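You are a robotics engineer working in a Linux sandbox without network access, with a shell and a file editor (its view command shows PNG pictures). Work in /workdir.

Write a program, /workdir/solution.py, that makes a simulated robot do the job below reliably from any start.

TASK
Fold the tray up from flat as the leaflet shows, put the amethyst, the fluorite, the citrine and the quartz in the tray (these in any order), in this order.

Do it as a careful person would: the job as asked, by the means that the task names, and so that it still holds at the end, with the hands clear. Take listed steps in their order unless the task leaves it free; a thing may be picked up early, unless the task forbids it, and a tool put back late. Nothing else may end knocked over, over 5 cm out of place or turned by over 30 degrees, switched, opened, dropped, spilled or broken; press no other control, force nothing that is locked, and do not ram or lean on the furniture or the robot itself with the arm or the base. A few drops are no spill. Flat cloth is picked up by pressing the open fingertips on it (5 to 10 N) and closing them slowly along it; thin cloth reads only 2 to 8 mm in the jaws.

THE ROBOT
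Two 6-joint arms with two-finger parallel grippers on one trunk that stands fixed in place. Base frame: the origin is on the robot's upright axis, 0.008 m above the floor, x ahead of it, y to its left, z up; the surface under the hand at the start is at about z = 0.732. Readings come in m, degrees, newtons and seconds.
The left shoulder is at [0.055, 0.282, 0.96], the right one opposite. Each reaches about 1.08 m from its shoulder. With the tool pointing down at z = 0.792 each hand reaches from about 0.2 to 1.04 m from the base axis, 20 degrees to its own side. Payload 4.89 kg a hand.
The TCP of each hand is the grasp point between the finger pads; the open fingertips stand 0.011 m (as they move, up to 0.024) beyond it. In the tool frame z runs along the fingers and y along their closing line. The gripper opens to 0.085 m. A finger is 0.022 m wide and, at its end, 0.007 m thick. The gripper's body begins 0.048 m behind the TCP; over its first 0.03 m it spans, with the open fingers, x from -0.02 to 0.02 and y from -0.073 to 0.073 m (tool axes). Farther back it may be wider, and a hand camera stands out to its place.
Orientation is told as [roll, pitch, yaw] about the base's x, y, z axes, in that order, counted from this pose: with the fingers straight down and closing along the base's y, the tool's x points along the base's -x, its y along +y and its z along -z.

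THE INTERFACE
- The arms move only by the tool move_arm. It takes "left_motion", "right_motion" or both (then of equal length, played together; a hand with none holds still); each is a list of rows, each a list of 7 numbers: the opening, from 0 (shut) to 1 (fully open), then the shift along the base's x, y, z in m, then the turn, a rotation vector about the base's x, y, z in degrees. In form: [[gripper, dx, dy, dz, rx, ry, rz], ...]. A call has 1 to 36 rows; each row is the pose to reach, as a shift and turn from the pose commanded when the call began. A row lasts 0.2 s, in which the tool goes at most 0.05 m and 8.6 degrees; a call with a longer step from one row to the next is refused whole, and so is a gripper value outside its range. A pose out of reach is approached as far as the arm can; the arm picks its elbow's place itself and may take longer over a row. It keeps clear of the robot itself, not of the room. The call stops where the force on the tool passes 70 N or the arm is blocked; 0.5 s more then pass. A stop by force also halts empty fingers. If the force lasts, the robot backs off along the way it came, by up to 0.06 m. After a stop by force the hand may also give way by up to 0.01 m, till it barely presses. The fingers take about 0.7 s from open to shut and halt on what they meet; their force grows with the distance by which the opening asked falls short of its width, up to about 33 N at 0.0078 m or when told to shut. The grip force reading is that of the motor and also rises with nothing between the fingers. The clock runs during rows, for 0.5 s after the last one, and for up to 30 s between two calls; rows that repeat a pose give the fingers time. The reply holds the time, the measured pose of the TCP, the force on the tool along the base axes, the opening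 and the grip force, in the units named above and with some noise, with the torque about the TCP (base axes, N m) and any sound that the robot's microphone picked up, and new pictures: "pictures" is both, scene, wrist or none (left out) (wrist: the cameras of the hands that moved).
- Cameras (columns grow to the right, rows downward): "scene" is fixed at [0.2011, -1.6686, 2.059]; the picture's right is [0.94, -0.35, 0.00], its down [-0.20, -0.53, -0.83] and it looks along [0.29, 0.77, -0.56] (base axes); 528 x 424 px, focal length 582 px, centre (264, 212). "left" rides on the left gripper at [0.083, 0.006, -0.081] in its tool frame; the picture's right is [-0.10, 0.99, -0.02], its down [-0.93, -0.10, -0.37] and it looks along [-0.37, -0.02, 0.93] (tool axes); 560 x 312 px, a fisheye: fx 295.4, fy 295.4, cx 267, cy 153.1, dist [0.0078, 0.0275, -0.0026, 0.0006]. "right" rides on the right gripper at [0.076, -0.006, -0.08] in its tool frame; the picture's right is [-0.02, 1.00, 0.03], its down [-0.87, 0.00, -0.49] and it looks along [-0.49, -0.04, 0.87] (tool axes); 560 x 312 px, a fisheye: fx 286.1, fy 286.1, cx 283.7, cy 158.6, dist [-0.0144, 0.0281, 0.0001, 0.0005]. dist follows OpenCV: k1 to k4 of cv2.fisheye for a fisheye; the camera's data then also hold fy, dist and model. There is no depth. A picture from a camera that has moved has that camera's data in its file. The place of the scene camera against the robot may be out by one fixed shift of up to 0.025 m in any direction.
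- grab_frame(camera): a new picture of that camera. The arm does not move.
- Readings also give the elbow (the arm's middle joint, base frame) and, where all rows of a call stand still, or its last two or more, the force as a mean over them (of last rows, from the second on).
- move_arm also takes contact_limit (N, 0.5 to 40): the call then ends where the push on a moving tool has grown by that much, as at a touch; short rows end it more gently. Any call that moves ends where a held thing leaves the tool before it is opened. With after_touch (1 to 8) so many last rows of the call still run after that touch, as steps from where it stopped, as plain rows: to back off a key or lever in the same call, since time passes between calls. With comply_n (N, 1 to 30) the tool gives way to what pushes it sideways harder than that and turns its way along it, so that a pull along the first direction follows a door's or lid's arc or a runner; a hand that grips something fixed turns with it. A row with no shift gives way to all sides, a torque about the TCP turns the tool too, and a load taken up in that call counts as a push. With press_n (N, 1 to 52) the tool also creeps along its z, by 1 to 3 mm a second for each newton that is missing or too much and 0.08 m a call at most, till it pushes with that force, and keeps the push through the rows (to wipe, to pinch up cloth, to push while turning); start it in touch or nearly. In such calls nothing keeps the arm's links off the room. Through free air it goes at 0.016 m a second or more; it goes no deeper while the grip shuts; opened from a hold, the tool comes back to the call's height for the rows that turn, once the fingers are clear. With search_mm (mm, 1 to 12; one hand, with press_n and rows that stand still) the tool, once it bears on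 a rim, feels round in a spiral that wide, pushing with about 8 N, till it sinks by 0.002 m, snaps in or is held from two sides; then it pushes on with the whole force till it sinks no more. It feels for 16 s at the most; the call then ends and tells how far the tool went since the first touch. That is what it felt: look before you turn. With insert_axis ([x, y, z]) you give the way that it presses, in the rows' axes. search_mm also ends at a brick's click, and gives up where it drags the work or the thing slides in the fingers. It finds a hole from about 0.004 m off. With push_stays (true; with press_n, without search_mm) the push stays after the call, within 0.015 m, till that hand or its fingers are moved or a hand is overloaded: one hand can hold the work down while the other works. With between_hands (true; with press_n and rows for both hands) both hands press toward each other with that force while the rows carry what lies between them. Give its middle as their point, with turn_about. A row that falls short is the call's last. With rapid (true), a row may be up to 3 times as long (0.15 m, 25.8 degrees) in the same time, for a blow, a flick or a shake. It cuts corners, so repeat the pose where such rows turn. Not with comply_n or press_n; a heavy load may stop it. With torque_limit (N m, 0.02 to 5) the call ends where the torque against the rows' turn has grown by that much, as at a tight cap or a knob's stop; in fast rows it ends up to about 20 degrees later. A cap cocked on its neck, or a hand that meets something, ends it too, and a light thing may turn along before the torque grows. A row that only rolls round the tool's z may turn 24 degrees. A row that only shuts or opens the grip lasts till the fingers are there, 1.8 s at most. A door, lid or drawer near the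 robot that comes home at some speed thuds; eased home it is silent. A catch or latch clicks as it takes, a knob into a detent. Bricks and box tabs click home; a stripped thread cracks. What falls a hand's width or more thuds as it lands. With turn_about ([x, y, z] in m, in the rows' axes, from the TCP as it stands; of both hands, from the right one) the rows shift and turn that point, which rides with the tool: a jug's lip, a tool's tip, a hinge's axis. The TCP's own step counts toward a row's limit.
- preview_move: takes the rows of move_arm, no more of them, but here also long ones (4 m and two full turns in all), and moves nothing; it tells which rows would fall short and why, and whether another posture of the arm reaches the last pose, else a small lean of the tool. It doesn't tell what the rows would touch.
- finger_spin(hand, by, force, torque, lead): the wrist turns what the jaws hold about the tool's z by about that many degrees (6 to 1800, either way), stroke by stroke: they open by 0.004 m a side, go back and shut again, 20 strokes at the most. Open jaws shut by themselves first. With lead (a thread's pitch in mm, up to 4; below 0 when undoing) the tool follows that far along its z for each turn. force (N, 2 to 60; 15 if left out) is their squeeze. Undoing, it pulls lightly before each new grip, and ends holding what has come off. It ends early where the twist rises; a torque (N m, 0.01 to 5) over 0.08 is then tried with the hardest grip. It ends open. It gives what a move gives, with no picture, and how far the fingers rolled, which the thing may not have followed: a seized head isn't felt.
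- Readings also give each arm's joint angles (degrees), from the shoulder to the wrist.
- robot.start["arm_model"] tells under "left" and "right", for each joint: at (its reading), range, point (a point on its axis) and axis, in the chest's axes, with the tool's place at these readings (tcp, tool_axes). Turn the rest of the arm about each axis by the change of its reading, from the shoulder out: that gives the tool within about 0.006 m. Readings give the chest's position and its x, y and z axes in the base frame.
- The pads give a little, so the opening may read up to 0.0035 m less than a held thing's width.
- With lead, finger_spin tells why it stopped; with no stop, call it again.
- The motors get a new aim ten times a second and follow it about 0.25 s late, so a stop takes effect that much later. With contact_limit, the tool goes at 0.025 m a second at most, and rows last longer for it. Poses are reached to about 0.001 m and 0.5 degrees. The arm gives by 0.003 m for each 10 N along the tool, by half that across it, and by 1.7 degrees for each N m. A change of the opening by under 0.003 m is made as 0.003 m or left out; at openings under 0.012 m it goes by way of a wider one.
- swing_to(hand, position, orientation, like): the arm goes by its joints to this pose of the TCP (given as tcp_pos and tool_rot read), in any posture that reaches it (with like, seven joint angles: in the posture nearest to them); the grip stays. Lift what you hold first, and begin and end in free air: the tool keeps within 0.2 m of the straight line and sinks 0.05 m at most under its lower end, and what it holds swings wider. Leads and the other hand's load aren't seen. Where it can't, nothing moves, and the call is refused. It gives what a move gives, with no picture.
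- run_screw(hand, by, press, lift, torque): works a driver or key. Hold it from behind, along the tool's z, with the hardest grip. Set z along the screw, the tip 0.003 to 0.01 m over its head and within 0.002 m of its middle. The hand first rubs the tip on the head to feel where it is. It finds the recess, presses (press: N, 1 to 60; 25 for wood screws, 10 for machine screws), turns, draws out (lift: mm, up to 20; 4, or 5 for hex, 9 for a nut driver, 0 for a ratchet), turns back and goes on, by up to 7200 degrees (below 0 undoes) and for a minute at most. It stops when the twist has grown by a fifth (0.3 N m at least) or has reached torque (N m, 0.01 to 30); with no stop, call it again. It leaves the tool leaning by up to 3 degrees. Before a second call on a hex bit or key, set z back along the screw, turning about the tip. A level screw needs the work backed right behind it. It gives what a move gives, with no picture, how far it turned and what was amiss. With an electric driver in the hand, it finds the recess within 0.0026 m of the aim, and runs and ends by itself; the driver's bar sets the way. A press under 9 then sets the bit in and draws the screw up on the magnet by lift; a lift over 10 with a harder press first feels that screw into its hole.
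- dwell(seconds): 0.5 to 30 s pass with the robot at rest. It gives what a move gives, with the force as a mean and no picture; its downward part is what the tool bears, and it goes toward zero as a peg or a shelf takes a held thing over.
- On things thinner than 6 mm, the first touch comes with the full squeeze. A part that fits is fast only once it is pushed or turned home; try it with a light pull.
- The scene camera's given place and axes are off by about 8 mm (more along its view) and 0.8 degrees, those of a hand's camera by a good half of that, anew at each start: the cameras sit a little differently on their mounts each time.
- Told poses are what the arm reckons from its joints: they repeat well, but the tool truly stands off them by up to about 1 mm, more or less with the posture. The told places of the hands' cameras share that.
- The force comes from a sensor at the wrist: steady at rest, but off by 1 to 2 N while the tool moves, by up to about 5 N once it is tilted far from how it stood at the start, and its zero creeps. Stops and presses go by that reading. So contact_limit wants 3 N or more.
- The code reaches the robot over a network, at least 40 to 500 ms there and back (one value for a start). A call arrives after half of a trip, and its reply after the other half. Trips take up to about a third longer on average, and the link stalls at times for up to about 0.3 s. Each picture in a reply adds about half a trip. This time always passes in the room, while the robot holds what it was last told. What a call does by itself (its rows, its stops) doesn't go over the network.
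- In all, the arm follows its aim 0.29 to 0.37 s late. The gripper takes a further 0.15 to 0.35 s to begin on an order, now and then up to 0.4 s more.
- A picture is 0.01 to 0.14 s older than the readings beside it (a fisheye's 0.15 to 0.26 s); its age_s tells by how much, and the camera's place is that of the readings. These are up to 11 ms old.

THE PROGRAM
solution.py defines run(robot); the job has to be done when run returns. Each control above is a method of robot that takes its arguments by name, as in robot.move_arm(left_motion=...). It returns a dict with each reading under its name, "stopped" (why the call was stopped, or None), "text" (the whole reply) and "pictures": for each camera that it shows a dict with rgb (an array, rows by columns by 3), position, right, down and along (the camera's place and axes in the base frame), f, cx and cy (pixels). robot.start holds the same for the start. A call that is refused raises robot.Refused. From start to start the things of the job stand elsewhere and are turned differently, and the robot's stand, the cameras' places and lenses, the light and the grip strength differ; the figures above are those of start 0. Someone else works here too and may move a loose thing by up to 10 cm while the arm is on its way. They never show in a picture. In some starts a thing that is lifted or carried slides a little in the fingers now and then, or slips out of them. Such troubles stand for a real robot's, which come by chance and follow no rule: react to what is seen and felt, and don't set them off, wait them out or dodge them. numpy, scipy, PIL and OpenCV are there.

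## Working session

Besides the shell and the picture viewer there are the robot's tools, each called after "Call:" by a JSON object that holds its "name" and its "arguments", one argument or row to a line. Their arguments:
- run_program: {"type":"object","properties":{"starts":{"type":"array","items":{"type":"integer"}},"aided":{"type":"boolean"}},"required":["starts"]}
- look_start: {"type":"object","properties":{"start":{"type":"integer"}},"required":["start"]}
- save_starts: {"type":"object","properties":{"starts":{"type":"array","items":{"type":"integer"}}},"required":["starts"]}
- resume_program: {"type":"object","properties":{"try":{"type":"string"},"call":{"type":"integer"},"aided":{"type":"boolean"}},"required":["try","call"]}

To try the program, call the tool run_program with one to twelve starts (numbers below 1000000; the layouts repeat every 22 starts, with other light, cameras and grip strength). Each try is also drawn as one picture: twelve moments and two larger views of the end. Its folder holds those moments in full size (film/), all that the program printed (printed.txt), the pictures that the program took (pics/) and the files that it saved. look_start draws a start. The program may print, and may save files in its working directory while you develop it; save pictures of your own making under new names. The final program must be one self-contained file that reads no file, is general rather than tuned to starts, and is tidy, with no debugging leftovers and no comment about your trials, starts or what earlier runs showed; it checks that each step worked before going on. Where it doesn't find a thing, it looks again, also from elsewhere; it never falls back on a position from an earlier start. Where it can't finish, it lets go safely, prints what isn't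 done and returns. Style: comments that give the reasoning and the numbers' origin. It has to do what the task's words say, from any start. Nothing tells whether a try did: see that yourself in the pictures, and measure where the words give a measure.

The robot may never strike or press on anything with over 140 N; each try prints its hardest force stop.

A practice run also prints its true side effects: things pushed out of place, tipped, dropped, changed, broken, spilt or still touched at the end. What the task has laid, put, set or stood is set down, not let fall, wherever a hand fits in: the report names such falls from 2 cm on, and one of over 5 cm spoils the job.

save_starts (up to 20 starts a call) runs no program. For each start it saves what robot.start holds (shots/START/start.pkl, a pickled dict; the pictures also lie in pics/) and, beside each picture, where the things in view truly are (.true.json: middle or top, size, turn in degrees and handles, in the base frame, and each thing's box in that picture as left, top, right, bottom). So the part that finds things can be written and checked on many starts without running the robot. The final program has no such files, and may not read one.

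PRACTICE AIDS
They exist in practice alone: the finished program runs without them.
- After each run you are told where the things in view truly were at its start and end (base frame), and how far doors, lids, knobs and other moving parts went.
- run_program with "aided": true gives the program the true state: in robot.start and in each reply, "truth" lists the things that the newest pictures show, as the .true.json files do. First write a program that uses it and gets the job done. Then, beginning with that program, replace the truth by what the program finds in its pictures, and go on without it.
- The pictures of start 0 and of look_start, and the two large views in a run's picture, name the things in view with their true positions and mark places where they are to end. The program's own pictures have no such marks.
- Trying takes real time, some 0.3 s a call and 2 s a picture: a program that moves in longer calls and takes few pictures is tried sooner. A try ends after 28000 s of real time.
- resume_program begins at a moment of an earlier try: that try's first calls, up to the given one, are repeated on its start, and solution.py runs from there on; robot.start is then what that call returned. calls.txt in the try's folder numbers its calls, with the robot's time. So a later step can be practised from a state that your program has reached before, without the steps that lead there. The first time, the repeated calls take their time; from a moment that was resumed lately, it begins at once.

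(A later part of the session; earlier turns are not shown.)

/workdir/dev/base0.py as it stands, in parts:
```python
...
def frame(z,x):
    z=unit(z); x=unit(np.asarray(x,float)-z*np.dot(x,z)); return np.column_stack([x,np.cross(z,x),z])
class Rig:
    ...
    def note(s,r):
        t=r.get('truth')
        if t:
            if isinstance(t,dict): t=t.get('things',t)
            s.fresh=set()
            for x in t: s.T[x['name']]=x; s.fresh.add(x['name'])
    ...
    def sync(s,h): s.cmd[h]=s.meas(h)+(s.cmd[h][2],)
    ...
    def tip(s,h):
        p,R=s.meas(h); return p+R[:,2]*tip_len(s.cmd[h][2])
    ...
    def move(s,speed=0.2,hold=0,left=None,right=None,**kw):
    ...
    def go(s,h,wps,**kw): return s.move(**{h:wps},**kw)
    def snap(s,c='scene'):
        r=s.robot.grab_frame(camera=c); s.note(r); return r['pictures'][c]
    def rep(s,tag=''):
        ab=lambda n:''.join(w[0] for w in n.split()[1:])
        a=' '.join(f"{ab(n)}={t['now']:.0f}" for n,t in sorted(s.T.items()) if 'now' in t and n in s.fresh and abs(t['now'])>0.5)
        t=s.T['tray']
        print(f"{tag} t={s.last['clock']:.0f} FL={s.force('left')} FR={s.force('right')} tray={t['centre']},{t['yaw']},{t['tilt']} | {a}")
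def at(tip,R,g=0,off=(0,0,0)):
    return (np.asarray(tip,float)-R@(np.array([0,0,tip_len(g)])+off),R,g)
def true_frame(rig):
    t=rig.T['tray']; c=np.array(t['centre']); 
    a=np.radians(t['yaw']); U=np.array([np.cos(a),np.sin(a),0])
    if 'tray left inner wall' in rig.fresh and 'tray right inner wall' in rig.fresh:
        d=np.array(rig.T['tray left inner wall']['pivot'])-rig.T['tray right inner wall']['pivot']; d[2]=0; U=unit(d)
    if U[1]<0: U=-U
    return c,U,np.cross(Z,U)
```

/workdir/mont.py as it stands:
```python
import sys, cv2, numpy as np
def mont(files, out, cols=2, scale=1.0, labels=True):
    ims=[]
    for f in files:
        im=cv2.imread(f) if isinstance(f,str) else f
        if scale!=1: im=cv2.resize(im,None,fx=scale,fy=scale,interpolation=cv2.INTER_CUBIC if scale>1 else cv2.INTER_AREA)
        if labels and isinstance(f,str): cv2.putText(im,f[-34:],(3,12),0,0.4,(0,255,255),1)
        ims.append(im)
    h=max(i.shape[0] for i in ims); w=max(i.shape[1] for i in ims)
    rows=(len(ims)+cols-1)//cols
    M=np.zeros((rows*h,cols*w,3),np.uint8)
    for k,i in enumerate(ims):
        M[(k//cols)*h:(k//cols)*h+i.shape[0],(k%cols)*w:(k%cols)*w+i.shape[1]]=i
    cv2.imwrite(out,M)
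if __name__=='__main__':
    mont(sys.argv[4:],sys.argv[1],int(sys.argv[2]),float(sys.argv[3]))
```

Call:
{"name": "run_program", "arguments": {
  "starts": [4],
  "aided": true
}}

```text
start 4: the program ran to its end; ended at 29 s after 19 calls; force stops 0; side effects: mn tray is still touched; picture: runs/006_start4/film.png
truly, at the start (base frame, m): tray middle [0.788, -0.093, 0.746], turned 81.0 degrees; amethyst middle [1.011, 0.222, 0.768], turned 131.0 degrees; tray inside top [0.784, -0.093, 0.748], turned 81.0 degrees; fluorite middle [0.834, 0.25, 0.769], turned -133.0 degrees; citrine middle [0.706, -0.409, 0.768], turned 65.0 degrees; quartz middle [0.984, -0.117, 0.765], turned -99.0 degrees; tray left back ear middle [0.677, -0.207, 0.746], turned to 0.0 degrees (shut 90.0, open 0.0); tray right back ear middle [0.719, 0.05, 0.746], turned to 0.0 degrees (shut 90.0, open 0.0); tray left inner wall middle [0.759, -0.273, 0.746], turned to 0.0 degrees (shut 90.0, open 0.0); tray left wall top middle [0.764, -0.246, 0.746], turned to 0.0 degrees (shut 90.0, open 0.0); tray left outer wall middle [0.768, -0.219, 0.746], turned to 0.0 degrees (shut 90.0, open 0.0); tray back wall middle [0.696, -0.078, 0.746], turned to 0.0 degrees (shut 90.0, open 0.0); tray right inner wall middle [0.817, 0.086, 0.746], turned to 0.0 degrees (shut 90.0, open 0.0); tray right wall top middle [0.813, 0.06, 0.746], turned to 0.0 degrees (shut 90.0, open 0.0); tray right outer wall middle [0.809, 0.033, 0.746], turned to 0.0 degrees (shut 90.0, open 0.0); tray left front ear middle [0.858, -0.237, 0.746], turned to 0.0 degrees (shut 90.0, open 0.0)
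truly, at the end (base frame, m): tray middle [0.789, -0.093, 0.746], turned 81.0 degrees; amethyst middle [1.011, 0.222, 0.768], turned 131.0 degrees; tray inside top [0.785, -0.093, 0.748], turned 81.0 degrees; fluorite middle [0.834, 0.25, 0.769], turned -133.0 degrees; citrine middle [0.706, -0.409, 0.768], turned 65.0 degrees; quartz middle [0.984, -0.117, 0.765], turned -99.0 degrees; tray right outer wall middle [0.809, 0.033, 0.746], turned to 0.0 degrees (shut 90.0, open 0.0); tray right wall top middle [0.814, 0.06, 0.746], turned to -0.0 degrees (shut 90.0, open 0.0); tray back wall middle [0.697, -0.078, 0.746], turned to 0.0 degrees (shut 90.0, open 0.0); tray right back ear middle [0.719, 0.05, 0.746], turned to 0.0 degrees (shut 90.0, open 0.0); tray right front ear middle [0.9, 0.021, 0.746], turned to 0.0 degrees (shut 90.0, open 0.0); tray right inner wall middle [0.818, 0.086, 0.746], turned to -0.0 degrees (shut 90.0, open 0.0); tray front wall middle [0.881, -0.108, 0.746], turned to 0.0 degrees (shut 90.0, open 0.0); tray left back ear middle [0.677, -0.207, 0.746], turned to 0.0 degrees (shut 90.0, open 0.0); tray left outer wall middle [0.768, -0.219, 0.746], turned to 0.0 degrees (shut 90.0, open 0.0); tray left wall top middle [0.764, -0.246, 0.746], turned to -0.0 degrees (shut 90.0, open 0.0)
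truly, parts that move: tray left back ear turns from 90 (shut) to 0 (open) degrees: 0 at the start, 0 to 0 on the way, 0 at the end; tray right back ear turns from 90 (shut) to 0 (open) degrees: 0 at the start, 0 to 0 on the way, 0 at the end; tray left inner wall turns from 90 (shut) to 0 (open) degrees: 0 at the start, 0 to 0 on the way, 0 at the end; tray left wall top turns from 90 (shut) to 0 (open) degrees: 0 at the start, 0 to 0 on the way, -0 at the end; tray left outer wall turns from 90 (shut) to 0 (open) degrees: 0 at the start, 0 to 0 on the way, 0 at the end; tray back wall turns from 90 (shut) to 0 (open) degrees: 0 at the start, 0 to 0 on the way, 0 at the end; tray right inner wall turns from 90 (shut) to 0 (open) degrees: 0 at the start, 0 to 0 on the way, -0 at the end; tray right wall top turns from 90 (shut) to 0 (open) degrees: 0 at the start, 0 to 0 on the way, -0 at the end
touchL t=9 FL=[0.1 0.7 1.5] FR=[0.  0.1 0.1] tray=[0.788, -0.093, 0.746],81.0,0 | 
[60.1 -0.2  4.7]
pressL t=11 FL=[-7.8  2.9 24.2] FR=[-0.1  0.2 -0.4] tray=[0.788, -0.093, 0.746],81.0,0 | 
[60.  -0.3  3.1]
up t=13 FL=[-8.   2.5 25.1] FR=[-0.1 -0.1  0.5] tray=[0.789, -0.093, 0.746],81.0,0 | 
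[  0.3 135.2   0.5]
edge t=14 FL=[-7.6  2.8 24.3] FR=[ 0.1 -0.1 -0.2] tray=[0.789, -0.093, 0.746],81.0,0 | 
[  0.  134.3   0.8]
arc0 t=15 FL=[-7.6  2.6 24.2] FR=[0.1 0.5 0. ] tray=[0.789, -0.093, 0.746],81.0,0 | 
[ -0.5 132.8   0.3]
arc2 t=16 FL=[-7.4  2.4 24.7] FR=[-0.5  0.2 -0.2] tray=[0.789, -0.093, 0.746],81.0,0 | 
[ -0.6 132.6   2.1]
arc5 t=17 FL=[-7.4  2.6 24.5] FR=[ 0.2 -0.5  0. ] tray=[0.789, -0.093, 0.746],81.0,0 | 
[  0.2 132.4   5.3]
arc10 t=18 FL=[-6.8  2.3 24.5] FR=[-0.4  0.3 -0.3] tray=[0.789, -0.093, 0.746],81.0,0 | 
[ -0.  132.3   9.3]
arc20 t=20 FL=[-7.   2.4 24.6] FR=[ 0.6  0.9 -0.5] tray=[0.789, -0.093, 0.746],81.0,0 | 
[ -0.5 129.5  17.8]
arc30 t=21 FL=[-6.7  2.5 24.7] FR=[-0.5  0.  -0.4] tray=[0.789, -0.093, 0.746],81.0,0 | 
[ -0.6 126.4  26.8]
arc40 t=23 FL=[-6.7  2.5 24.8] FR=[-0.9  0.8  0.1] tray=[0.789, -0.093, 0.746],81.0,0 | 
[-1.000e-01  1.208e+02  3.390e+01]
arc50 t=24 FL=[-6.7  2.2 24.4] FR=[-0.7  0.2 -0.7] tray=[0.789, -0.093, 0.746],81.0,0 | 
[ -0.6 114.1  40.7]
arc60 t=26 FL=[-6.8  2.5 24.8] FR=[-0.7  0.5 -0.3] tray=[0.789, -0.093, 0.746],81.0,0 | 
[ -0.6 106.5  45.4]
snap t=26 FL=[-6.8  2.5 24.8] FR=[-0.7  0.5 -0.3] tray=[0.789, -0.093, 0.746],81.0,0 | 
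released t=28 FL=[-6.1  2.5 24.4] FR=[0.6 0.5 0.1] tray=[0.789, -0.093, 0.746],81.0,0 |
```

```bash
cd /workdir && cat >> dev/base0.py <<'EOF'
import builtins
_log=open('log.txt','w')
def print(*a,**k):
    builtins.print(*a,**k,file=_log); _log.flush()
np.set_printoptions(suppress=True,precision=4)
EOF
cat > dev/e1.py <<'EOF'
def run(robot):
    rig=Rig(robot)
    c,U,V=true_frame(rig)   # U to the left, V toward the robot
    c[2]-=0.0015
    P=lambda u,v,z:c+U*u+V*v+Z*z
    def Q(h): q=rig.tip(h)-c; return str(np.round(np.array([q@U,q@V,q[2]])*1000,1))
    RL=frame(-Z*np.cos(0.5)-U*np.sin(0.5),V)
    RR=frame(-Z,V)
    rig.move(left=[at(P(0.06,0,0.1),RL),at(P(0.04,0,0.02),RL)],right=[at(P(-0.03,0.14,0.1),RR),at(P(0.0,0.134,0.012),RR)],hold=2)
    rig.go('right',[at(P(0,0.134,-0.01),RR)],speed=0.01,contact_limit=3)
    zt=(rig.tip('right')-c)[2]
    rig.go('left',[at(P(0.04,0,-0.01),RL)],speed=0.01,contact_limit=3)
    rig.go('left',[rig.cmd['left']],hold=5,press_n=25,push_stays=True,insert_axis=[0,0,-1])
    rig.rep('pressL'+Q('left'))
    rig.go('right',[at(P(0.0,0.131,zt+0.001),RR)],hold=2)
    rig.rep('up'+Q('right'))
    rig.go('right',[rig.cmd['right']],hold=5,press_n=6,insert_axis=list(-V),push_stays=True)
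    rig.rep('edge'+Q('right')); q=rig.tip('right')-c
    r=0.048; a0=0
    for th in [5,10,20,30,40,50,60]:
        a=np.radians(th); p,R,g=rig.cmd['right']
        d=V*r*(np.cos(a)-np.cos(a0))+Z*r*(np.sin(a)-np.sin(a0)); a0=a
        ax=-(V*np.cos(a)+Z*np.sin(a))
        rig.go('right',[(p+d,R,g)],speed=0.01,press_n=6,insert_axis=list(ax),push_stays=True)
        rig.rep(f'arc{th}'+Q('right'))
    rig.snap('right'); rig.snap('scene');rig.rep('snap')
    rig.go('right',[at(P(-0.03,0.15,0.05),RR)],speed=0.05)
    rig.snap('right'); rig.rep('released')
EOF
cat dev/base0.py dev/e1.py > solution.py
cat > last.sh <<'EOF'
ls -d /workdir/runs/*/ | sort -V | tail -${1:-1}
EOF
chmod +x last.sh
```

```text
(no output)
```

Call:
{"name": "run_program", "arguments": {
  "starts": [4],
  "aided": true
}}

```text
start 4: the program ran to its end; ended at 31 s after 17 calls; force stops 0; side effects: mn tray is still touched; picture: runs/007_start4/film.png
truly, at the start (base frame, m): tray middle [0.788, -0.093, 0.746], turned 81.0 degrees; amethyst middle [1.011, 0.222, 0.768], turned 131.0 degrees; tray inside top [0.784, -0.093, 0.748], turned 81.0 degrees; fluorite middle [0.834, 0.25, 0.769], turned -133.0 degrees; citrine middle [0.706, -0.409, 0.768], turned 65.0 degrees; quartz middle [0.984, -0.117, 0.765], turned -99.0 degrees; tray left back ear middle [0.677, -0.207, 0.746], turned to 0.0 degrees (shut 90.0, open 0.0); tray right back ear middle [0.719, 0.05, 0.746], turned to 0.0 degrees (shut 90.0, open 0.0); tray left inner wall middle [0.759, -0.273, 0.746], turned to 0.0 degrees (shut 90.0, open 0.0); tray left wall top middle [0.764, -0.246, 0.746], turned to 0.0 degrees (shut 90.0, open 0.0); tray left outer wall middle [0.768, -0.219, 0.746], turned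 to 0.0 degrees (shut 90.0, open 0.0); tray back wall middle [0.696, -0.078, 0.746], turned to 0.0 degrees (shut 90.0, open 0.0); tray right inner wall middle [0.817, 0.086, 0.746], turned to 0.0 degrees (shut 90.0, open 0.0); tray right wall top middle [0.813, 0.06, 0.746], turned to 0.0 degrees (shut 90.0, open 0.0); tray right outer wall middle [0.809, 0.033, 0.746], turned to 0.0 degrees (shut 90.0, open 0.0); tray left front ear middle [0.858, -0.237, 0.746], turned to 0.0 degrees (shut 90.0, open 0.0)
truly, at the end (base frame, m): tray middle [0.791, -0.093, 0.746], turned 81.0 degrees; amethyst middle [1.011, 0.222, 0.768], turned 131.0 degrees; tray inside top [0.787, -0.093, 0.748], turned 81.0 degrees; fluorite middle [0.834, 0.25, 0.769], turned -133.0 degrees; citrine middle [0.706, -0.409, 0.768], turned 65.0 degrees; quartz middle [0.984, -0.117, 0.765], turned -99.0 degrees; tray right outer wall middle [0.81, 0.033, 0.746], turned to 0.1 degrees (shut 90.0, open 0.0); tray back wall middle [0.699, -0.079, 0.747], turned to 1.4 degrees (shut 90.0, open 0.0); tray right wall top middle [0.814, 0.06, 0.746], turned to -0.0 degrees (shut 90.0, open 0.0); tray front wall middle [0.883, -0.108, 0.746], turned to 0.0 degrees (shut 90.0, open 0.0); tray right back ear middle [0.72, 0.05, 0.747], turned to 0.0 degrees (shut 90.0, open 0.0); tray right front ear middle [0.901, 0.021, 0.746], turned to 0.0 degrees (shut 90.0, open 0.0); tray right inner wall middle [0.819, 0.086, 0.746], turned to -0.0 degrees (shut 90.0, open 0.0); tray left back ear middle [0.68, -0.208, 0.747], turned to 0.0 degrees (shut 90.0, open 0.0); tray left outer wall middle [0.771, -0.219, 0.746], turned to 0.0 degrees (shut 90.0, open 0.0); tray left front ear middle [0.861, -0.236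, 0.746], turned to 0.0 degrees (shut 90.0, open 0.0)
truly, parts that move: tray left back ear turns from 90 (shut) to 0 (open) degrees: 0 at the start, 0 to 0 on the way, 0 at the end; tray right back ear turns from 90 (shut) to 0 (open) degrees: 0 at the start, 0 to 0 on the way, 0 at the end; tray left inner wall turns from 90 (shut) to 0 (open) degrees: 0 at the start, 0 to 0 on the way, 0 at the end; tray left wall top turns from 90 (shut) to 0 (open) degrees: 0 at the start, 0 to 0 on the way, -0 at the end; tray left outer wall turns from 90 (shut) to 0 (open) degrees: 0 at the start, 0 to 0 on the way, 0 at the end; tray back wall turns from 90 (shut) to 0 (open) degrees: 0 at the start, 0 to 1.5 on the way, 1.4 at the end; tray right inner wall turns from 90 (shut) to 0 (open) degrees: 0 at the start, 0 to 0 on the way, -0 at the end; tray right wall top turns from 90 (shut) to 0 (open) degrees: 0 at the start, 0 to 0 on the way, -0 at the end
```

```bash
cd /workdir; cat $(./last.sh)/log.txt
```

```text
pressL[40.6 -0.2  3.1] t=11 FL=[-9.1  3.5 25.3] FR=[-0.5  0.5  0.7] tray=[0.789, -0.093, 0.746],81.0,0 | 
up[  0.1 131.2   1.6] t=13 FL=[-8.9  3.8 25.8] FR=[-0.6  0.4  0.2] tray=[0.789, -0.093, 0.746],81.0,0 | 
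edge[  0.4 125.5   1. ] t=15 FL=[-5.3  3.2 24.8] FR=[-5.8  1.2  1. ] tray=[0.79, -0.093, 0.746],81.0,0 | 
arc5[  0.3 124.8   4.2] t=16 FL=[-3.6  2.6 24.2] FR=[-5.3  0.7  0.2] tray=[0.791, -0.093, 0.746],81.0,0 | bw=2
arc10[ -0.2 120.5   9.5] t=18 FL=[-3.5  2.8 24.2] FR=[-0.2  0.4  0.2] tray=[0.791, -0.093, 0.746],81.0,0 | bw=1
arc20[  0.2 110.1  14.7] t=20 FL=[-3.5  2.7 24.6] FR=[ 0.3  0.8 -0.4] tray=[0.791, -0.093, 0.746],81.0,0 | bw=1
arc30[ 0.2 98.6 17.8] t=22 FL=[-3.7  2.9 24.8] FR=[-0.4  0.4 -0.5] tray=[0.791, -0.093, 0.746],81.0,0 | bw=1
arc40[ 0.4 87.7 20.5] t=23 FL=[-3.6  2.9 24.7] FR=[ 0.1  0.1 -0.1] tray=[0.791, -0.093, 0.746],81.0,0 | bw=1
arc50[-0.2 75.3 19.3] t=25 FL=[-3.1  2.8 24.3] FR=[-0.5 -0.6 -0.3] tray=[0.791, -0.093, 0.746],81.0,0 | bw=1
arc60[ 0.4 62.9 14.8] t=27 FL=[-3.3  2.9 24.4] FR=[-0.1  0.2 -0.1] tray=[0.791, -0.093, 0.746],81.0,0 | bw=1
snap t=27 FL=[-3.3  2.9 24.4] FR=[-0.1  0.2 -0.1] tray=[0.791, -0.093, 0.746],81.0,0 | bw=1
released t=30 FL=[-3.   2.8 23.9] FR=[ 0.8  0.1 -0.2] tray=[0.791, -0.093, 0.746],81.0,0 | bw=1
```

```bash
cd /workdir && cat > dev/e1.py <<'EOF'
def run(robot):
    rig=Rig(robot)
    c,U,V=true_frame(rig)   # U to the left, V toward the robot
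    c[2]-=0.0015
    P=lambda u,v,z:c+U*u+V*v+Z*z
    def Q(h): q=rig.tip(h)-c; return str(np.round(np.array([q@U,q@V,q[2]])*1000,1))
    RL=frame(-Z*np.cos(0.5)-U*np.sin(0.5),V)
    RR=frame(-Z,V)
    rig.move(left=[at(P(0.06,0,0.1),RL),at(P(0.04,0,0.02),RL)],right=[at(P(-0.03,0.14,0.1),RR),at(P(0.02,0.134,0.012),RR)],hold=2)
    rig.go('right',[at(P(0.02,0.134,-0.01),RR)],speed=0.01,contact_limit=3)
    zt=(rig.tip('right')-c)[2]; print(zt)
    rig.go('left',[at(P(0.04,0,-0.01),RL)],speed=0.01,contact_limit=3)
    rig.go('left',[rig.cmd['left']],hold=5,press_n=30,push_stays=True,insert_axis=[0,0,-1])
    rig.rep('pressL'+Q('left'))
    for N,steps,sp in [(12,[0.0005]*8,0.01),(8,[0.01],0.05),(15,[0.01],0.05)]:
        print('trial',N,steps,sp)
        rig.go('right',[at(P(0.02,0.135,0.02),RR),at(P(0.02,0.131,zt+0.001),RR)],hold=2)
        rig.rep('up'+Q('right'))
        rig.go('right',[rig.cmd['right']],hold=5,press_n=N,insert_axis=list(-V),push_stays=True)
        rig.rep('edge'+Q('right'))
        for dz in steps:
            p,R,g=rig.cmd['right']
            rig.go('right',[(p+Z*dz,R,g)],speed=sp,press_n=N,insert_axis=list(-V),push_stays=True)
            rig.rep(f'lift'+Q('right')); print(rig.T['tray back wall']['now'])
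        rig.snap('right')
        rig.go('right',[(rig.cmd['right'][0]+V*0.02,RR,0)],speed=0.05)
        rig.rep('released')
EOF
cat dev/base0.py dev/e1.py > solution.py
```

```text
(no output)
```

Call:
{"name": "run_program", "arguments": {
  "starts": [4],
  "aided": true
}}

```text
start 4: the program ran to its end; ended at 37 s after 26 calls; force stops 0; side effects: mn tray is still touched; picture: runs/008_start4/film.png
truly, at the start (base frame, m): tray middle [0.788, -0.093, 0.746], turned 81.0 degrees; amethyst middle [1.011, 0.222, 0.768], turned 131.0 degrees; tray inside top [0.784, -0.093, 0.748], turned 81.0 degrees; fluorite middle [0.834, 0.25, 0.769], turned -133.0 degrees; citrine middle [0.706, -0.409, 0.768], turned 65.0 degrees; quartz middle [0.984, -0.117, 0.765], turned -99.0 degrees; tray left back ear middle [0.677, -0.207, 0.746], turned to 0.0 degrees (shut 90.0, open 0.0); tray right back ear middle [0.719, 0.05, 0.746], turned to 0.0 degrees (shut 90.0, open 0.0); tray left inner wall middle [0.759, -0.273, 0.746], turned to 0.0 degrees (shut 90.0, open 0.0); tray left wall top middle [0.764, -0.246, 0.746], turned to 0.0 degrees (shut 90.0, open 0.0); tray left outer wall middle [0.768, -0.219, 0.746], turned to 0.0 degrees (shut 90.0, open 0.0); tray back wall middle [0.696, -0.078, 0.746], turned to 0.0 degrees (shut 90.0, open 0.0); tray right inner wall middle [0.817, 0.086, 0.746], turned to 0.0 degrees (shut 90.0, open 0.0); tray right wall top middle [0.813, 0.06, 0.746], turned to 0.0 degrees (shut 90.0, open 0.0); tray right outer wall middle [0.809, 0.033, 0.746], turned to 0.0 degrees (shut 90.0, open 0.0); tray left front ear middle [0.858, -0.237, 0.746], turned to 0.0 degrees (shut 90.0, open 0.0)
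truly, at the end (base frame, m): tray middle [0.795, -0.094, 0.746], turned 82.0 degrees; amethyst middle [1.011, 0.222, 0.768], turned 131.0 degrees; tray inside top [0.791, -0.093, 0.748], turned 82.0 degrees; fluorite middle [0.834, 0.25, 0.769], turned -133.0 degrees; citrine middle [0.706, -0.409, 0.768], turned 65.0 degrees; quartz middle [0.984, -0.117, 0.765], turned -99.0 degrees; tray back wall middle [0.703, -0.08, 0.746], turned to -0.0 degrees (shut 90.0, open 0.0); tray right outer wall middle [0.814, 0.033, 0.746], turned to 0.1 degrees (shut 90.0, open 0.0); tray right wall top middle [0.818, 0.06, 0.746], turned to -0.0 degrees (shut 90.0, open 0.0); tray front wall middle [0.887, -0.107, 0.746], turned to 0.0 degrees (shut 90.0, open 0.0); tray right back ear middle [0.723, 0.049, 0.746], turned to 0.1 degrees (shut 90.0, open 0.0); tray right front ear middle [0.905, 0.022, 0.746], turned to 0.1 degrees (shut 90.0, open 0.0); tray right inner wall middle [0.822, 0.086, 0.746], turned to -0.0 degrees (shut 90.0, open 0.0); tray left back ear middle [0.685, -0.209, 0.746], turned to 0.0 degrees (shut 90.0, open 0.0); tray left outer wall middle [0.776, -0.22, 0.746], turned to 0.1 degrees (shut 90.0, open 0.0); tray left front ear middle [0.866, -0.236, 0.746], turned to 0.0 degrees (shut 90.0, open 0.0)
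truly, parts that move: tray left back ear turns from 90 (shut) to 0 (open) degrees: 0 at the start, 0 to 0 on the way, 0 at the end; tray right back ear turns from 90 (shut) to 0 (open) degrees: 0 at the start, 0 to 0.1 on the way, 0.1 at the end; tray left inner wall turns from 90 (shut) to 0 (open) degrees: 0 at the start, 0 to 0 on the way, 0 at the end; tray left wall top turns from 90 (shut) to 0 (open) degrees: 0 at the start, 0 to 0 on the way, 0 at the end; tray left outer wall turns from 90 (shut) to 0 (open) degrees: 0 at the start, 0 to 0.1 on the way, 0.1 at the end; tray back wall turns from 90 (shut) to 0 (open) degrees: 0 at the start, 0 to 9.8 on the way, -0 at the end; tray right inner wall turns from 90 (shut) to 0 (open) degrees: 0 at the start, 0 to 0 on the way, -0 at the end; tray right wall top turns from 90 (shut) to 0 (open) degrees: 0 at the start, 0 to 0 on the way, -0 at the end
```

```bash
cd /workdir; cat $(./last.sh)/log.txt
```

```text
0.0002636848290490379
pressL[40.3  0.1  3. ] t=11 FL=[-10.7   4.1  30.9] FR=[-0.8  0.9  0.6] tray=[0.789, -0.093, 0.746],81.0,0 | 
trial 12 [0.0005, 0.0005, 0.0005, 0.0005, 0.0005, 0.0005, 0.0005, 0.0005] 0.01
up[ 20.1 130.5   1.9] t=13 FL=[-10.6   4.   31. ] FR=[-0.4  0.   0. ] tray=[0.789, -0.093, 0.746],81.0,0 | 
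edge[ 20.1 123.9   1.1] t=15 FL=[-2.1  3.6 29.1] FR=[-9.4  1.2  1.2] tray=[0.792, -0.093, 0.746],81.0,0 | 
lift[ 20.4 123.3   0.9] t=16 FL=[-1.   3.4 28.8] FR=[-11.7   0.2   1.7] tray=[0.792, -0.093, 0.746],81.0,0 | 
-0.0
lift[ 20.4 123.3   0.9] t=17 FL=[-0.8  3.5 28.6] FR=[-11.8  -0.1   2.1] tray=[0.792, -0.093, 0.746],81.0,0 | 
-0.0
lift[ 20.4 123.1   0.9] t=18 FL=[-0.4  3.2 28.8] FR=[-11.2   1.9   0. ] tray=[0.792, -0.093, 0.746],81.0,0 | 
0.0
lift[ 20.3 123.1   0.9] t=19 FL=[-0.3  3.5 28.6] FR=[-11.2   1.8  -0.4] tray=[0.793, -0.093, 0.746],81.0,0 | 
0.0
lift[ 20.5 122.8   1.7] t=20 FL=[-0.1  2.9 28.8] FR=[-11.2   1.9  -0.6] tray=[0.793, -0.093, 0.746],81.0,0 | bw=1
0.8
lift[ 20.1 123.    2.2] t=21 FL=[-0.1  3.3 28.5] FR=[-12.1  -0.3   0.1] tray=[0.793, -0.093, 0.746],81.0,0 | bw=1
1.4
lift[ 20.1 123.    2.2] t=22 FL=[ 0.6  3.2 28.5] FR=[-11.8  -0.1  -0.2] tray=[0.793, -0.093, 0.746],81.0,0 | bw=2
1.5
lift[ 20.2 122.9   2.5] t=23 FL=[ 0.3  3.4 28.7] FR=[-11.9   0.1  -0.6] tray=[0.793, -0.093, 0.746],81.0,0 | bw=2
1.8
released t=25 FL=[ 0.3  3.1 28.6] FR=[ 0.7  0.4 -0.4] tray=[0.793, -0.093, 0.746],81.0,0 | bw=1
trial 8 [0.01] 0.05
up[ 20.  126.1   4.4] t=27 FL=[ 0.1  3.  29.1] FR=[0.  0.1 0.3] tray=[0.793, -0.093, 0.746],81.0,0 | bw=1
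edge[ 20.4 122.8   3.2] t=29 FL=[ 0.5  2.8 28.8] FR=[-6.7  1.   0.4] tray=[0.793, -0.093, 0.746],81.0,0 | bw=1
lift[ 19.7 119.3  13.6] t=30 FL=[ 0.1  3.2 29. ] FR=[-0.2 -0.5 -0.2] tray=[0.793, -0.093, 0.746],81.0,0 | bw=1
1.1
released t=31 FL=[ 0.2  2.5 28.7] FR=[ 0.5  0.3 -0.6] tray=[0.793, -0.093, 0.746],81.0,0 | bw=1
trial 15 [0.01] 0.05
up[ 20.1 127.8   1.9] t=33 FL=[ 0.2  3.  28.9] FR=[0.1 0.3 0.3] tray=[0.793, -0.093, 0.746],81.0,0 | bw=1
edge[ 20.1 121.    0.7] t=35 FL=[ 3.9  3.1 28.7] FR=[-15.5   0.4   3.2] tray=[0.795, -0.094, 0.746],82.0,0 | 
lift[ 20.4 120.3   9.3] t=36 FL=[ 3.6  3.1 29.1] FR=[-12.5   0.4  -2.2] tray=[0.795, -0.094, 0.746],82.0,0 | bw=10
9.8
released t=37 FL=[ 3.6  3.6 29.3] FR=[0.1 0.3 0. ] tray=[0.795, -0.094, 0.746],82.0,0 | 
```

```bash
cd /workdir && cat > dev/e1.py <<'EOF'
def run(robot):
    rig=Rig(robot)
    c,U,V=true_frame(rig)   # U to the left, V toward the robot
    c[2]-=0.0015
    P=lambda u,v,z:c+U*u+V*v+Z*z
    def upd(): c[:2]=rig.T['tray']['centre'][:2]
    def Q(h): upd(); q=rig.tip(h)-c; return str(np.round(np.array([q@U,q@V,q[2]])*1000,1))
    RL=frame(-Z*np.cos(0.6)-U*np.sin(0.6),V)
    RR=frame(-Z,V)
    rig.move(left=[at(P(0.06,0,0.1),RL),at(P(0.04,-0.02,0.02),RL)],right=[at(P(-0.03,0.14,0.1),RR),at(P(0.02,0.134,0.012),RR)],hold=2)
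    rig.go('right',[at(P(0.02,0.134,-0.01),RR)],speed=0.01,contact_limit=3)
    zt=(rig.tip('right')-c)[2]; print(zt)
    rig.go('left',[at(P(0.04,-0.02,-0.01),RL)],speed=0.01,contact_limit=3)
    rig.go('left',[rig.cmd['left']],hold=5,press_n=30,push_stays=True,insert_axis=[0,0,-1])
    rig.rep('pressL'+Q('left'))
    N=12
    rig.go('right',[at(P(0.02,0.132,zt+0.001),RR)],hold=2)
    rig.go('right',[rig.cmd['right']],hold=6,press_n=N,insert_axis=list(-V),push_stays=True)
    rig.rep('edge'+Q('right'))
    r=0.048
    for t0,t1 in [(0,20),(20,40),(40,55)]:
        p,R,g=rig.cmd['right']; a0=np.radians(t0)
        w=[(p+V*r*(np.cos(a)-np.cos(a0))+Z*r*(np.sin(a)-np.sin(a0)),R,g) for a in np.radians(np.linspace(t0,t1,4)[1:])]
        a=np.radians((t0+t1)/2)*0.7
        rig.go('right',w,press_n=N,insert_axis=list(-(V*np.cos(a)+Z*np.sin(a))),push_stays=True)
        rig.rep(f'arc{t1}'+Q('right'))
    rig.snap('scene')
    rig.go('right',[(rig.cmd['right'][0]+V*0.03+Z*0.02,RR,0)],speed=0.05)
    rig.rep('released'); rig.sync('right')
    r_=robot.dwell(seconds=5); rig.last=r_; rig.note(r_); rig.rep('5s')
    rig.go('right',[at(P(0,0.135,0.05),RR),at(P(0,0.135,0.004),RR)])
    for v,z in [(0.11,0.01),(0.10,0.02),(0.09,0.03),(0.08,0.035),(0.07,0.035),(0.06,0.03),(0.05,0.025)]:
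        rig.go('right',[at(P(0,0.13,z),RR),at(P(0,v,z),RR)],speed=0.05,hold=3)
        rig.rep('push'+Q('right'))
        rig.go('right',[at(P(0,0.13,z),RR)],speed=0.1,hold=3)
        rig.rep('  rel')
    for k in range(3):
        r_=robot.dwell(seconds=10); rig.last=r_; rig.note(r_); rig.rep('10s')
    rig.snap('scene'); rig.snap('right'); rig.snap('left')
EOF
cat dev/base0.py dev/e1.py > solution.py
```

```text
(no output)
```

Call:
{"name": "run_program", "arguments": {
  "starts": [4],
  "aided": true
}}

```text
start 4: the program ran to its end; ended at 93 s after 33 calls; force stops 0; side effects: mn tray is still touched; picture: runs/009_start4/film.png
truly, at the start (base frame, m): tray middle [0.788, -0.093, 0.746], turned 81.0 degrees; amethyst middle [1.011, 0.222, 0.768], turned 131.0 degrees; tray inside top [0.784, -0.093, 0.748], turned 81.0 degrees; fluorite middle [0.834, 0.25, 0.769], turned -133.0 degrees; citrine middle [0.706, -0.409, 0.768], turned 65.0 degrees; quartz middle [0.984, -0.117, 0.765], turned -99.0 degrees; tray left back ear middle [0.677, -0.207, 0.746], turned to 0.0 degrees (shut 90.0, open 0.0); tray right back ear middle [0.719, 0.05, 0.746], turned to 0.0 degrees (shut 90.0, open 0.0); tray left inner wall middle [0.759, -0.273, 0.746], turned to 0.0 degrees (shut 90.0, open 0.0); tray left wall top middle [0.764, -0.246, 0.746], turned to 0.0 degrees (shut 90.0, open 0.0); tray left outer wall middle [0.768, -0.219, 0.746], turned to 0.0 degrees (shut 90.0, open 0.0); tray back wall middle [0.696, -0.078, 0.746], turned to 0.0 degrees (shut 90.0, open 0.0); tray right inner wall middle [0.817, 0.086, 0.746], turned to 0.0 degrees (shut 90.0, open 0.0); tray right wall top middle [0.813, 0.06, 0.746], turned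 to 0.0 degrees (shut 90.0, open 0.0); tray right outer wall middle [0.809, 0.033, 0.746], turned to 0.0 degrees (shut 90.0, open 0.0); tray left front ear middle [0.858, -0.237, 0.746], turned to 0.0 degrees (shut 90.0, open 0.0)
truly, at the end (base frame, m): tray middle [0.792, -0.093, 0.746], turned 81.0 degrees; amethyst middle [1.011, 0.222, 0.768], turned 131.0 degrees; tray inside top [0.788, -0.093, 0.748], turned 81.0 degrees; fluorite middle [0.834, 0.25, 0.769], turned -133.0 degrees; citrine middle [0.706, -0.409, 0.768], turned 65.0 degrees; quartz middle [0.984, -0.117, 0.765], turned -99.0 degrees; tray back wall middle [0.7, -0.079, 0.747], turned to 0.6 degrees (shut 90.0, open 0.0); tray right outer wall middle [0.812, 0.033, 0.746], turned to 0.1 degrees (shut 90.0, open 0.0); tray front wall middle [0.884, -0.107, 0.746], turned to 0.0 degrees (shut 90.0, open 0.0); tray right wall top middle [0.816, 0.06, 0.746], turned to -0.0 degrees (shut 90.0, open 0.0); tray right front ear middle [0.903, 0.022, 0.746], turned to 0.0 degrees (shut 90.0, open 0.0); tray right inner wall middle [0.82, 0.086, 0.746], turned to -0.0 degrees (shut 90.0, open 0.0); tray right back ear middle [0.721, 0.05, 0.747], turned to 0.0 degrees (shut 90.0, open 0.0); tray left back ear middle [0.681, -0.208, 0.747], turned to 0.0 degrees (shut 90.0, open 0.0); tray left outer wall middle [0.773, -0.219, 0.746], turned to 0.0 degrees (shut 90.0, open 0.0); tray left front ear middle [0.863, -0.236, 0.746], turned to 0.0 degrees (shut 90.0, open 0.0)
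truly, parts that move: tray left back ear turns from 90 (shut) to 0 (open) degrees: 0 at the start, 0 to 0 on the way, 0 at the end; tray right back ear turns from 90 (shut) to 0 (open) degrees: 0 at the start, 0 to 0 on the way, 0 at the end; tray left inner wall turns from 90 (shut) to 0 (open) degrees: 0 at the start, 0 to 0 on the way, 0 at the end; tray left wall top turns from 90 (shut) to 0 (open) degrees: 0 at the start, 0 to 0 on the way, -0 at the end; tray left outer wall turns from 90 (shut) to 0 (open) degrees: 0 at the start, 0 to 0 on the way, 0 at the end; tray back wall turns from 90 (shut) to 0 (open) degrees: 0 at the start, 0 to 0.6 on the way, 0.6 at the end; tray right inner wall turns from 90 (shut) to 0 (open) degrees: 0 at the start, 0 to 0 on the way, -0 at the end; tray right wall top turns from 90 (shut) to 0 (open) degrees: 0 at the start, 0 to 0 on the way, -0 at the end
```

```bash
cd /workdir; cat $(./last.sh)/log.txt;  python3 mont.py tmp/a.png 2 1.5 $(ls $(./last.sh)/pics/*.png | tail -4)
```

```text
0.0002637217430586647
pressL[ 40.9 -20.    3.8] t=11 FL=[-8.9  2.6 29.9] FR=[-0.5  0.5  0.2] tray=[0.788, -0.093, 0.746],81.0,0 | 
edge[ 19.7 127.4   1. ] t=15 FL=[-2.1  2.  28.7] FR=[-10.3   1.7   1.8] tray=[0.791, -0.093, 0.746],81.0,0 | 
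arc20[ 19.5 120.7  17. ] t=16 FL=[ 0.3  2.1 28.6] FR=[-0.2  0.3 -0.1] tray=[0.792, -0.093, 0.746],81.0,0 | bw=1
arc40[ 19.2 101.2  28. ] t=18 FL=[ 0.3  2.5 29. ] FR=[-0.1  0.5  0.3] tray=[0.792, -0.093, 0.746],81.0,0 | bw=1
arc55[19.9 82.  31.2] t=19 FL=[ 0.3  2.  28.7] FR=[-0.3  0.7 -0.3] tray=[0.792, -0.093, 0.746],81.0,0 | bw=1
released t=21 FL=[ 0.4  2.3 28.4] FR=[0.1 0.1 0.2] tray=[0.792, -0.093, 0.746],81.0,0 | bw=1
5s t=27 FL=[ 0.2  2.3 28.9] FR=[ 0.4 -0.1 -0.1] tray=[0.792, -0.093, 0.746],81.0,0 | bw=1
push[  0.1 109.7   9.9] t=30 FL=[ 0.5  1.2 30.2] FR=[-0.4  0.4 -0.4] tray=[0.792, -0.093, 0.746],81.0,0 | bw=1
  rel t=32 FL=[ 0.7  1.2 30.4] FR=[ 0.5  0.  -0.8] tray=[0.792, -0.093, 0.746],81.0,0 | bw=1
push[ 0.2 99.6 20.4] t=34 FL=[ 0.8  1.4 30.2] FR=[-0.1  0.6  0.2] tray=[0.792, -0.093, 0.746],81.0,0 | bw=1
  rel t=36 FL=[ 0.6  1.2 30.2] FR=[ 0.6 -0.3 -0.2] tray=[0.792, -0.093, 0.746],81.0,0 | bw=1
push[ 0.6 89.6 29.6] t=38 FL=[ 0.6  1.2 30.5] FR=[-0.2 -0.5  0.1] tray=[0.792, -0.093, 0.746],81.0,0 | bw=1
  rel t=40 FL=[ 1.   1.4 30.5] FR=[ 0.4 -0.1  0. ] tray=[0.792, -0.093, 0.746],81.0,0 | bw=1
push[-0.4 80.2 34.8] t=43 FL=[ 0.8  1.5 30.4] FR=[-0.6  0.   0.1] tray=[0.792, -0.093, 0.746],81.0,0 | bw=1
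  rel t=45 FL=[ 0.5  1.7 30.2] FR=[ 0.  -0.2  0. ] tray=[0.792, -0.093, 0.746],81.0,0 | bw=1
push[ 0.2 69.6 34.9] t=48 FL=[ 0.9  1.2 30.4] FR=[-0.2  0.5  0. ] tray=[0.792, -0.093, 0.746],81.0,0 | bw=1
  rel t=50 FL=[ 0.7  1.2 30.3] FR=[ 0.5  0.8 -0.1] tray=[0.792, -0.093, 0.746],81.0,0 | bw=1
push[ 0.5 59.9 30. ] t=53 FL=[ 0.4  1.3 30.4] FR=[-0.1  0.1  0.4] tray=[0.792, -0.093, 0.746],81.0,0 | bw=1
  rel t=55 FL=[ 0.9  1.2 30.3] FR=[ 0.8 -0.1 -0.1] tray=[0.792, -0.093, 0.746],81.0,0 | bw=1
push[ 0.1 49.4 24.5] t=58 FL=[ 0.6  1.3 30.3] FR=[-0.3  0.2  0.1] tray=[0.792, -0.093, 0.746],81.0,0 | bw=1
  rel t=60 FL=[ 0.9  1.2 30.2] FR=[0.9 0.2 0.2] tray=[0.792, -0.093, 0.746],81.0,0 | bw=1
10s t=71 FL=[ 0.5  1.5 30.3] FR=[ 1.   0.6 -0.2] tray=[0.792, -0.093, 0.746],81.0,0 | bw=1
10s t=82 FL=[ 0.5  1.5 30.3] FR=[ 0.7  0.2 -0.1] tray=[0.792, -0.093, 0.746],81.0,0 | bw=1
10s t=92 FL=[ 0.8  1.5 30.3] FR=[1.  0.1 0. ] tray=[0.792, -0.093, 0.746],81.0,0 | bw=1
```

View /workdir/tmp/a.png

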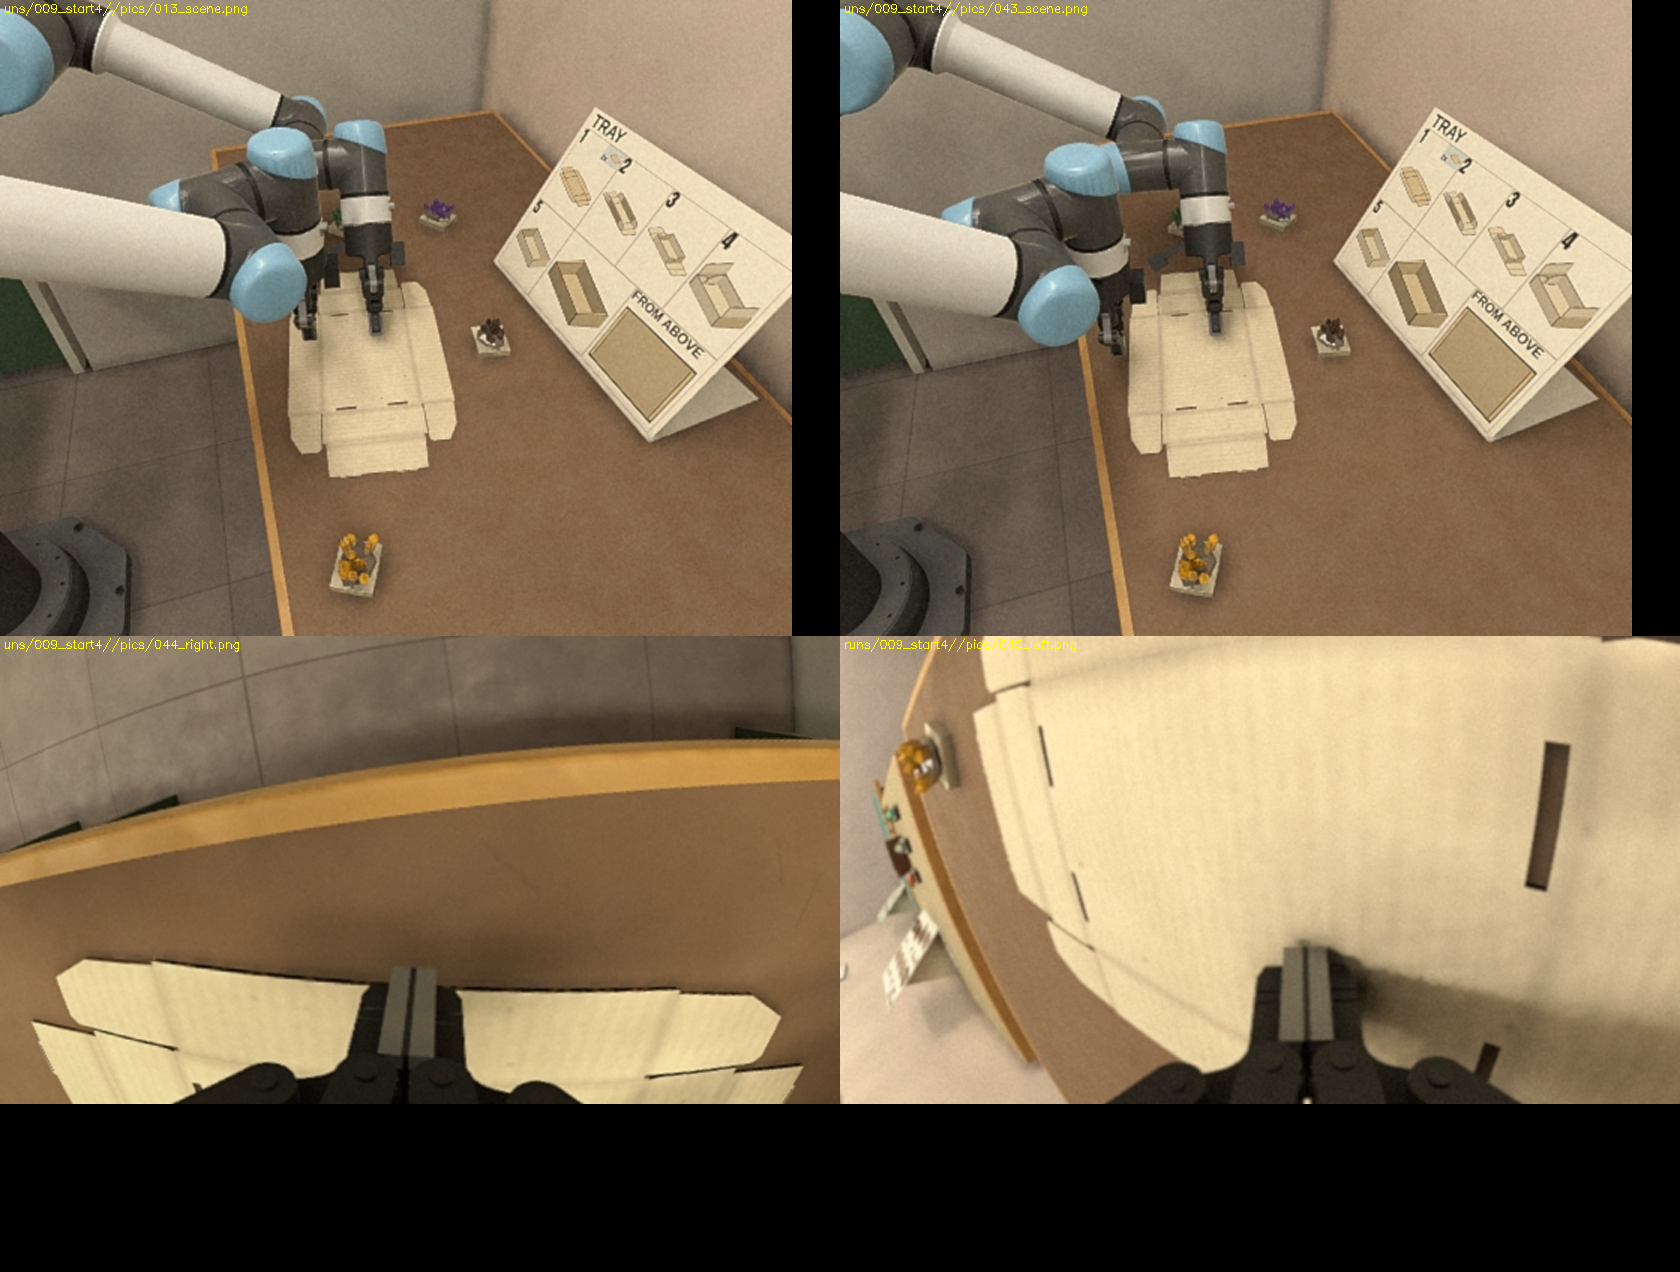

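```bash
cd /workdir && cat > dev/vis0.py <<'EOF'
import numpy as np, cv2, json, pickle
def project(pic,P):
    d=np.asarray(P,float)-pic['position']
    x,y,z=d@np.array(pic['right']),d@np.array(pic['down']),d@np.array(pic['along'])
    if pic.get('model')=='fisheye':
        r=np.hypot(x,y)+1e-12; t=np.arctan2(r,z); k=pic['dist']; t2=t*t
        s=t*(1+t2*(k[0]+t2*(k[1]+t2*(k[2]+t2*k[3]))))/r
    else: s=1/np.maximum(z,1e-6)
    return np.stack([pic['cx']+pic['f']*x*s,pic['cy']+pic.get('fy',pic['f'])*y*s],-1)
def top(pic,z,res=0.003,x=(1.35,0.45),y=(0.8,-0.8)):
    X,Y=np.meshgrid(np.arange(x[0],x[1],-res),np.arange(y[0],y[1],-res),indexing='ij')
    uv=project(pic,np.stack([X,Y,0*X+z],-1)).astype(np.float32)
    return cv2.remap(np.ascontiguousarray(pic['rgb'][...,::-1]),uv[...,0],uv[...,1],cv2.INTER_LINEAR)
def truth(s):
    T={}
    for c in ['scene','left','right']:
        for t in json.load(open(f'/workdir/shots/{s}/pics/000_{c}.true.json'))['things']: T[t['name']]=t
    return T
def load(f):
    p=json.load(open(f[:-4]+'.json')); p['rgb']=cv2.imread(f)[...,::-1].copy(); return p
EOF
python3 - <<'EOF'
import sys; sys.path+=['dev','.']
from vis0 import *; from mont import mont
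ims=[]
for s in range(22):
    st=pickle.load(open(f'shots/{s}/start.pkl','rb')); T=truth(s)
    pic=st['pictures']['scene']
    print(s,{k:(np.round(v,2).tolist() if k!='model' else v) for k,v in pic.items() if k in('position','f','dist','model')}, st['left_tcp_pos'],st['right_tcp_pos'],T.get('tray leaflet',{}).get('centre'),T.get('tray leaflet',{}).get('size'),T.get('tray leaflet',{}).get('yaw'))
    im=top(pic,T['tray']['foot_top_z'][0],0.004)
    for x in np.arange(0.5,1.3,0.1):
        r=int((1.35-x)/0.004); cv2.line(im,(0,r),(400,r),(0,255,255) if abs(x-0.7)<.01 or abs(x-1.0)<.01 else (90,90,90),1)
    cv2.line(im,(200,0),(200,300),(90,90,90),1)
    cv2.putText(im,str(s),(3,14),0,0.5,(0,255,0),1); ims.append(im)
mont(ims,'tmp/a.png',4)
EOF
```

```text
0 {'position': [0.2, -1.67, 2.06], 'f': 582.5} [0.7191, 0.2646, 0.9891] [0.7066, -0.2565, 0.9947] None None None
1 {'position': [0.61, -0.6, 1.7], 'f': 582.5} [0.5672, 0.5253, 1.0049] [0.5587, -0.0488, 1.0425] None None None
2 {'position': [0.69, 0.55, 1.51], 'f': 437.8} [0.5685, 0.175, 1.0054] [0.6035, -0.3083, 1.0415] None None None
3 {'position': [0.53, -0.46, 1.66], 'f': 360.6} [0.5992, 0.3712, 0.9948] [0.5466, -0.1238, 1.0523] None None None
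4 {'position': [0.68, -0.7, 1.43], 'f': 398.9} [0.5586, 0.2153, 0.9992] [0.6229, -0.2387, 1.0748] None None None
5 {'position': [0.35, -0.89, 1.58], 'f': 582.5} [0.6588, 0.4449, 1.0355] [0.6812, -0.1873, 0.9965] None None None
6 {'position': [0.09, -1.5, 2.2], 'f': 582.5} [0.6563, 0.4264, 0.9859] [0.6153, -0.1545, 1.026] None None None
7 {'position': [0.47, -0.73, 1.38], 'f': 507.8} [0.6724, 0.3682, 0.987] [0.6059, -0.2992, 1.0722] None None None
8 {'position': [0.47, -0.53, 1.32], 'f': 513.7} [0.533, 0.338, 1.0135] [0.5379, -0.1577, 1.0654] None None None
9 {'position': [0.1, -0.8, 1.66], 'f': 582.5} [0.6238, 0.2309, 1.0275] [0.5217, -0.2053, 1.0837] None None None
10 {'position': [0.64, 0.21, 1.82], 'f': 516.3} [0.6872, 0.3009, 1.0417] [0.5382, -0.1558, 1.0258] None None None
11 {'position': [0.24, -1.0, 1.52], 'f': 582.5} [0.5682, 0.1968, 0.9734] [0.6038, -0.3091, 1.0166] None None None
12 {'position': [0.01, -0.45, 1.8], 'f': 568.2} [0.5246, 0.1971, 0.9905] [0.5422, -0.3081, 1.0268] None None None
13 {'position': [0.21, -0.65, 1.37], 'f': 504.0} [0.5414, 0.1447, 1.0846] [0.6664, -0.3954, 1.0797] None None None
14 {'position': [0.67, 0.58, 1.45], 'f': 457.6} [0.5699, 0.2, 1.0186] [0.6131, -0.3315, 1.0397] None None None
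15 {'position': [0.51, 0.09, 1.76], 'f': 445.4} [0.587, 0.1619, 1.0703] [0.6944, -0.3554, 0.9971] None None None
16 {'position': [0.6, 0.5, 1.61], 'f': 401.2} [0.6055, 0.255, 1.0261] [0.649, -0.3202, 1.0523] None None None
17 {'position': [0.35, 0.58, 1.36], 'f': 502.5} [0.5556, 0.0728, 1.0425] [0.5798, -0.452, 1.003] None None None
18 {'position': [0.91, -0.74, 1.33], 'f': 444.0} [0.6858, 0.3372, 0.968] [0.6904, -0.3032, 1.0145] None None None
19 {'position': [0.7, 0.48, 1.59], 'f': 395.7} [0.5867, 0.2138, 1.0203] [0.572, -0.3034, 1.0159] None None None
20 {'position': [0.34, -0.68, 1.36], 'f': 431.4} [0.5464, 0.269, 1.0338] [0.6972, -0.3357, 1.026] None None None
21 {'position': [0.36, -0.6, 1.43], 'f': 582.5} [0.5509, 0.3147, 1.0139] [0.5368, -0.16, 1.0758] None None None
```

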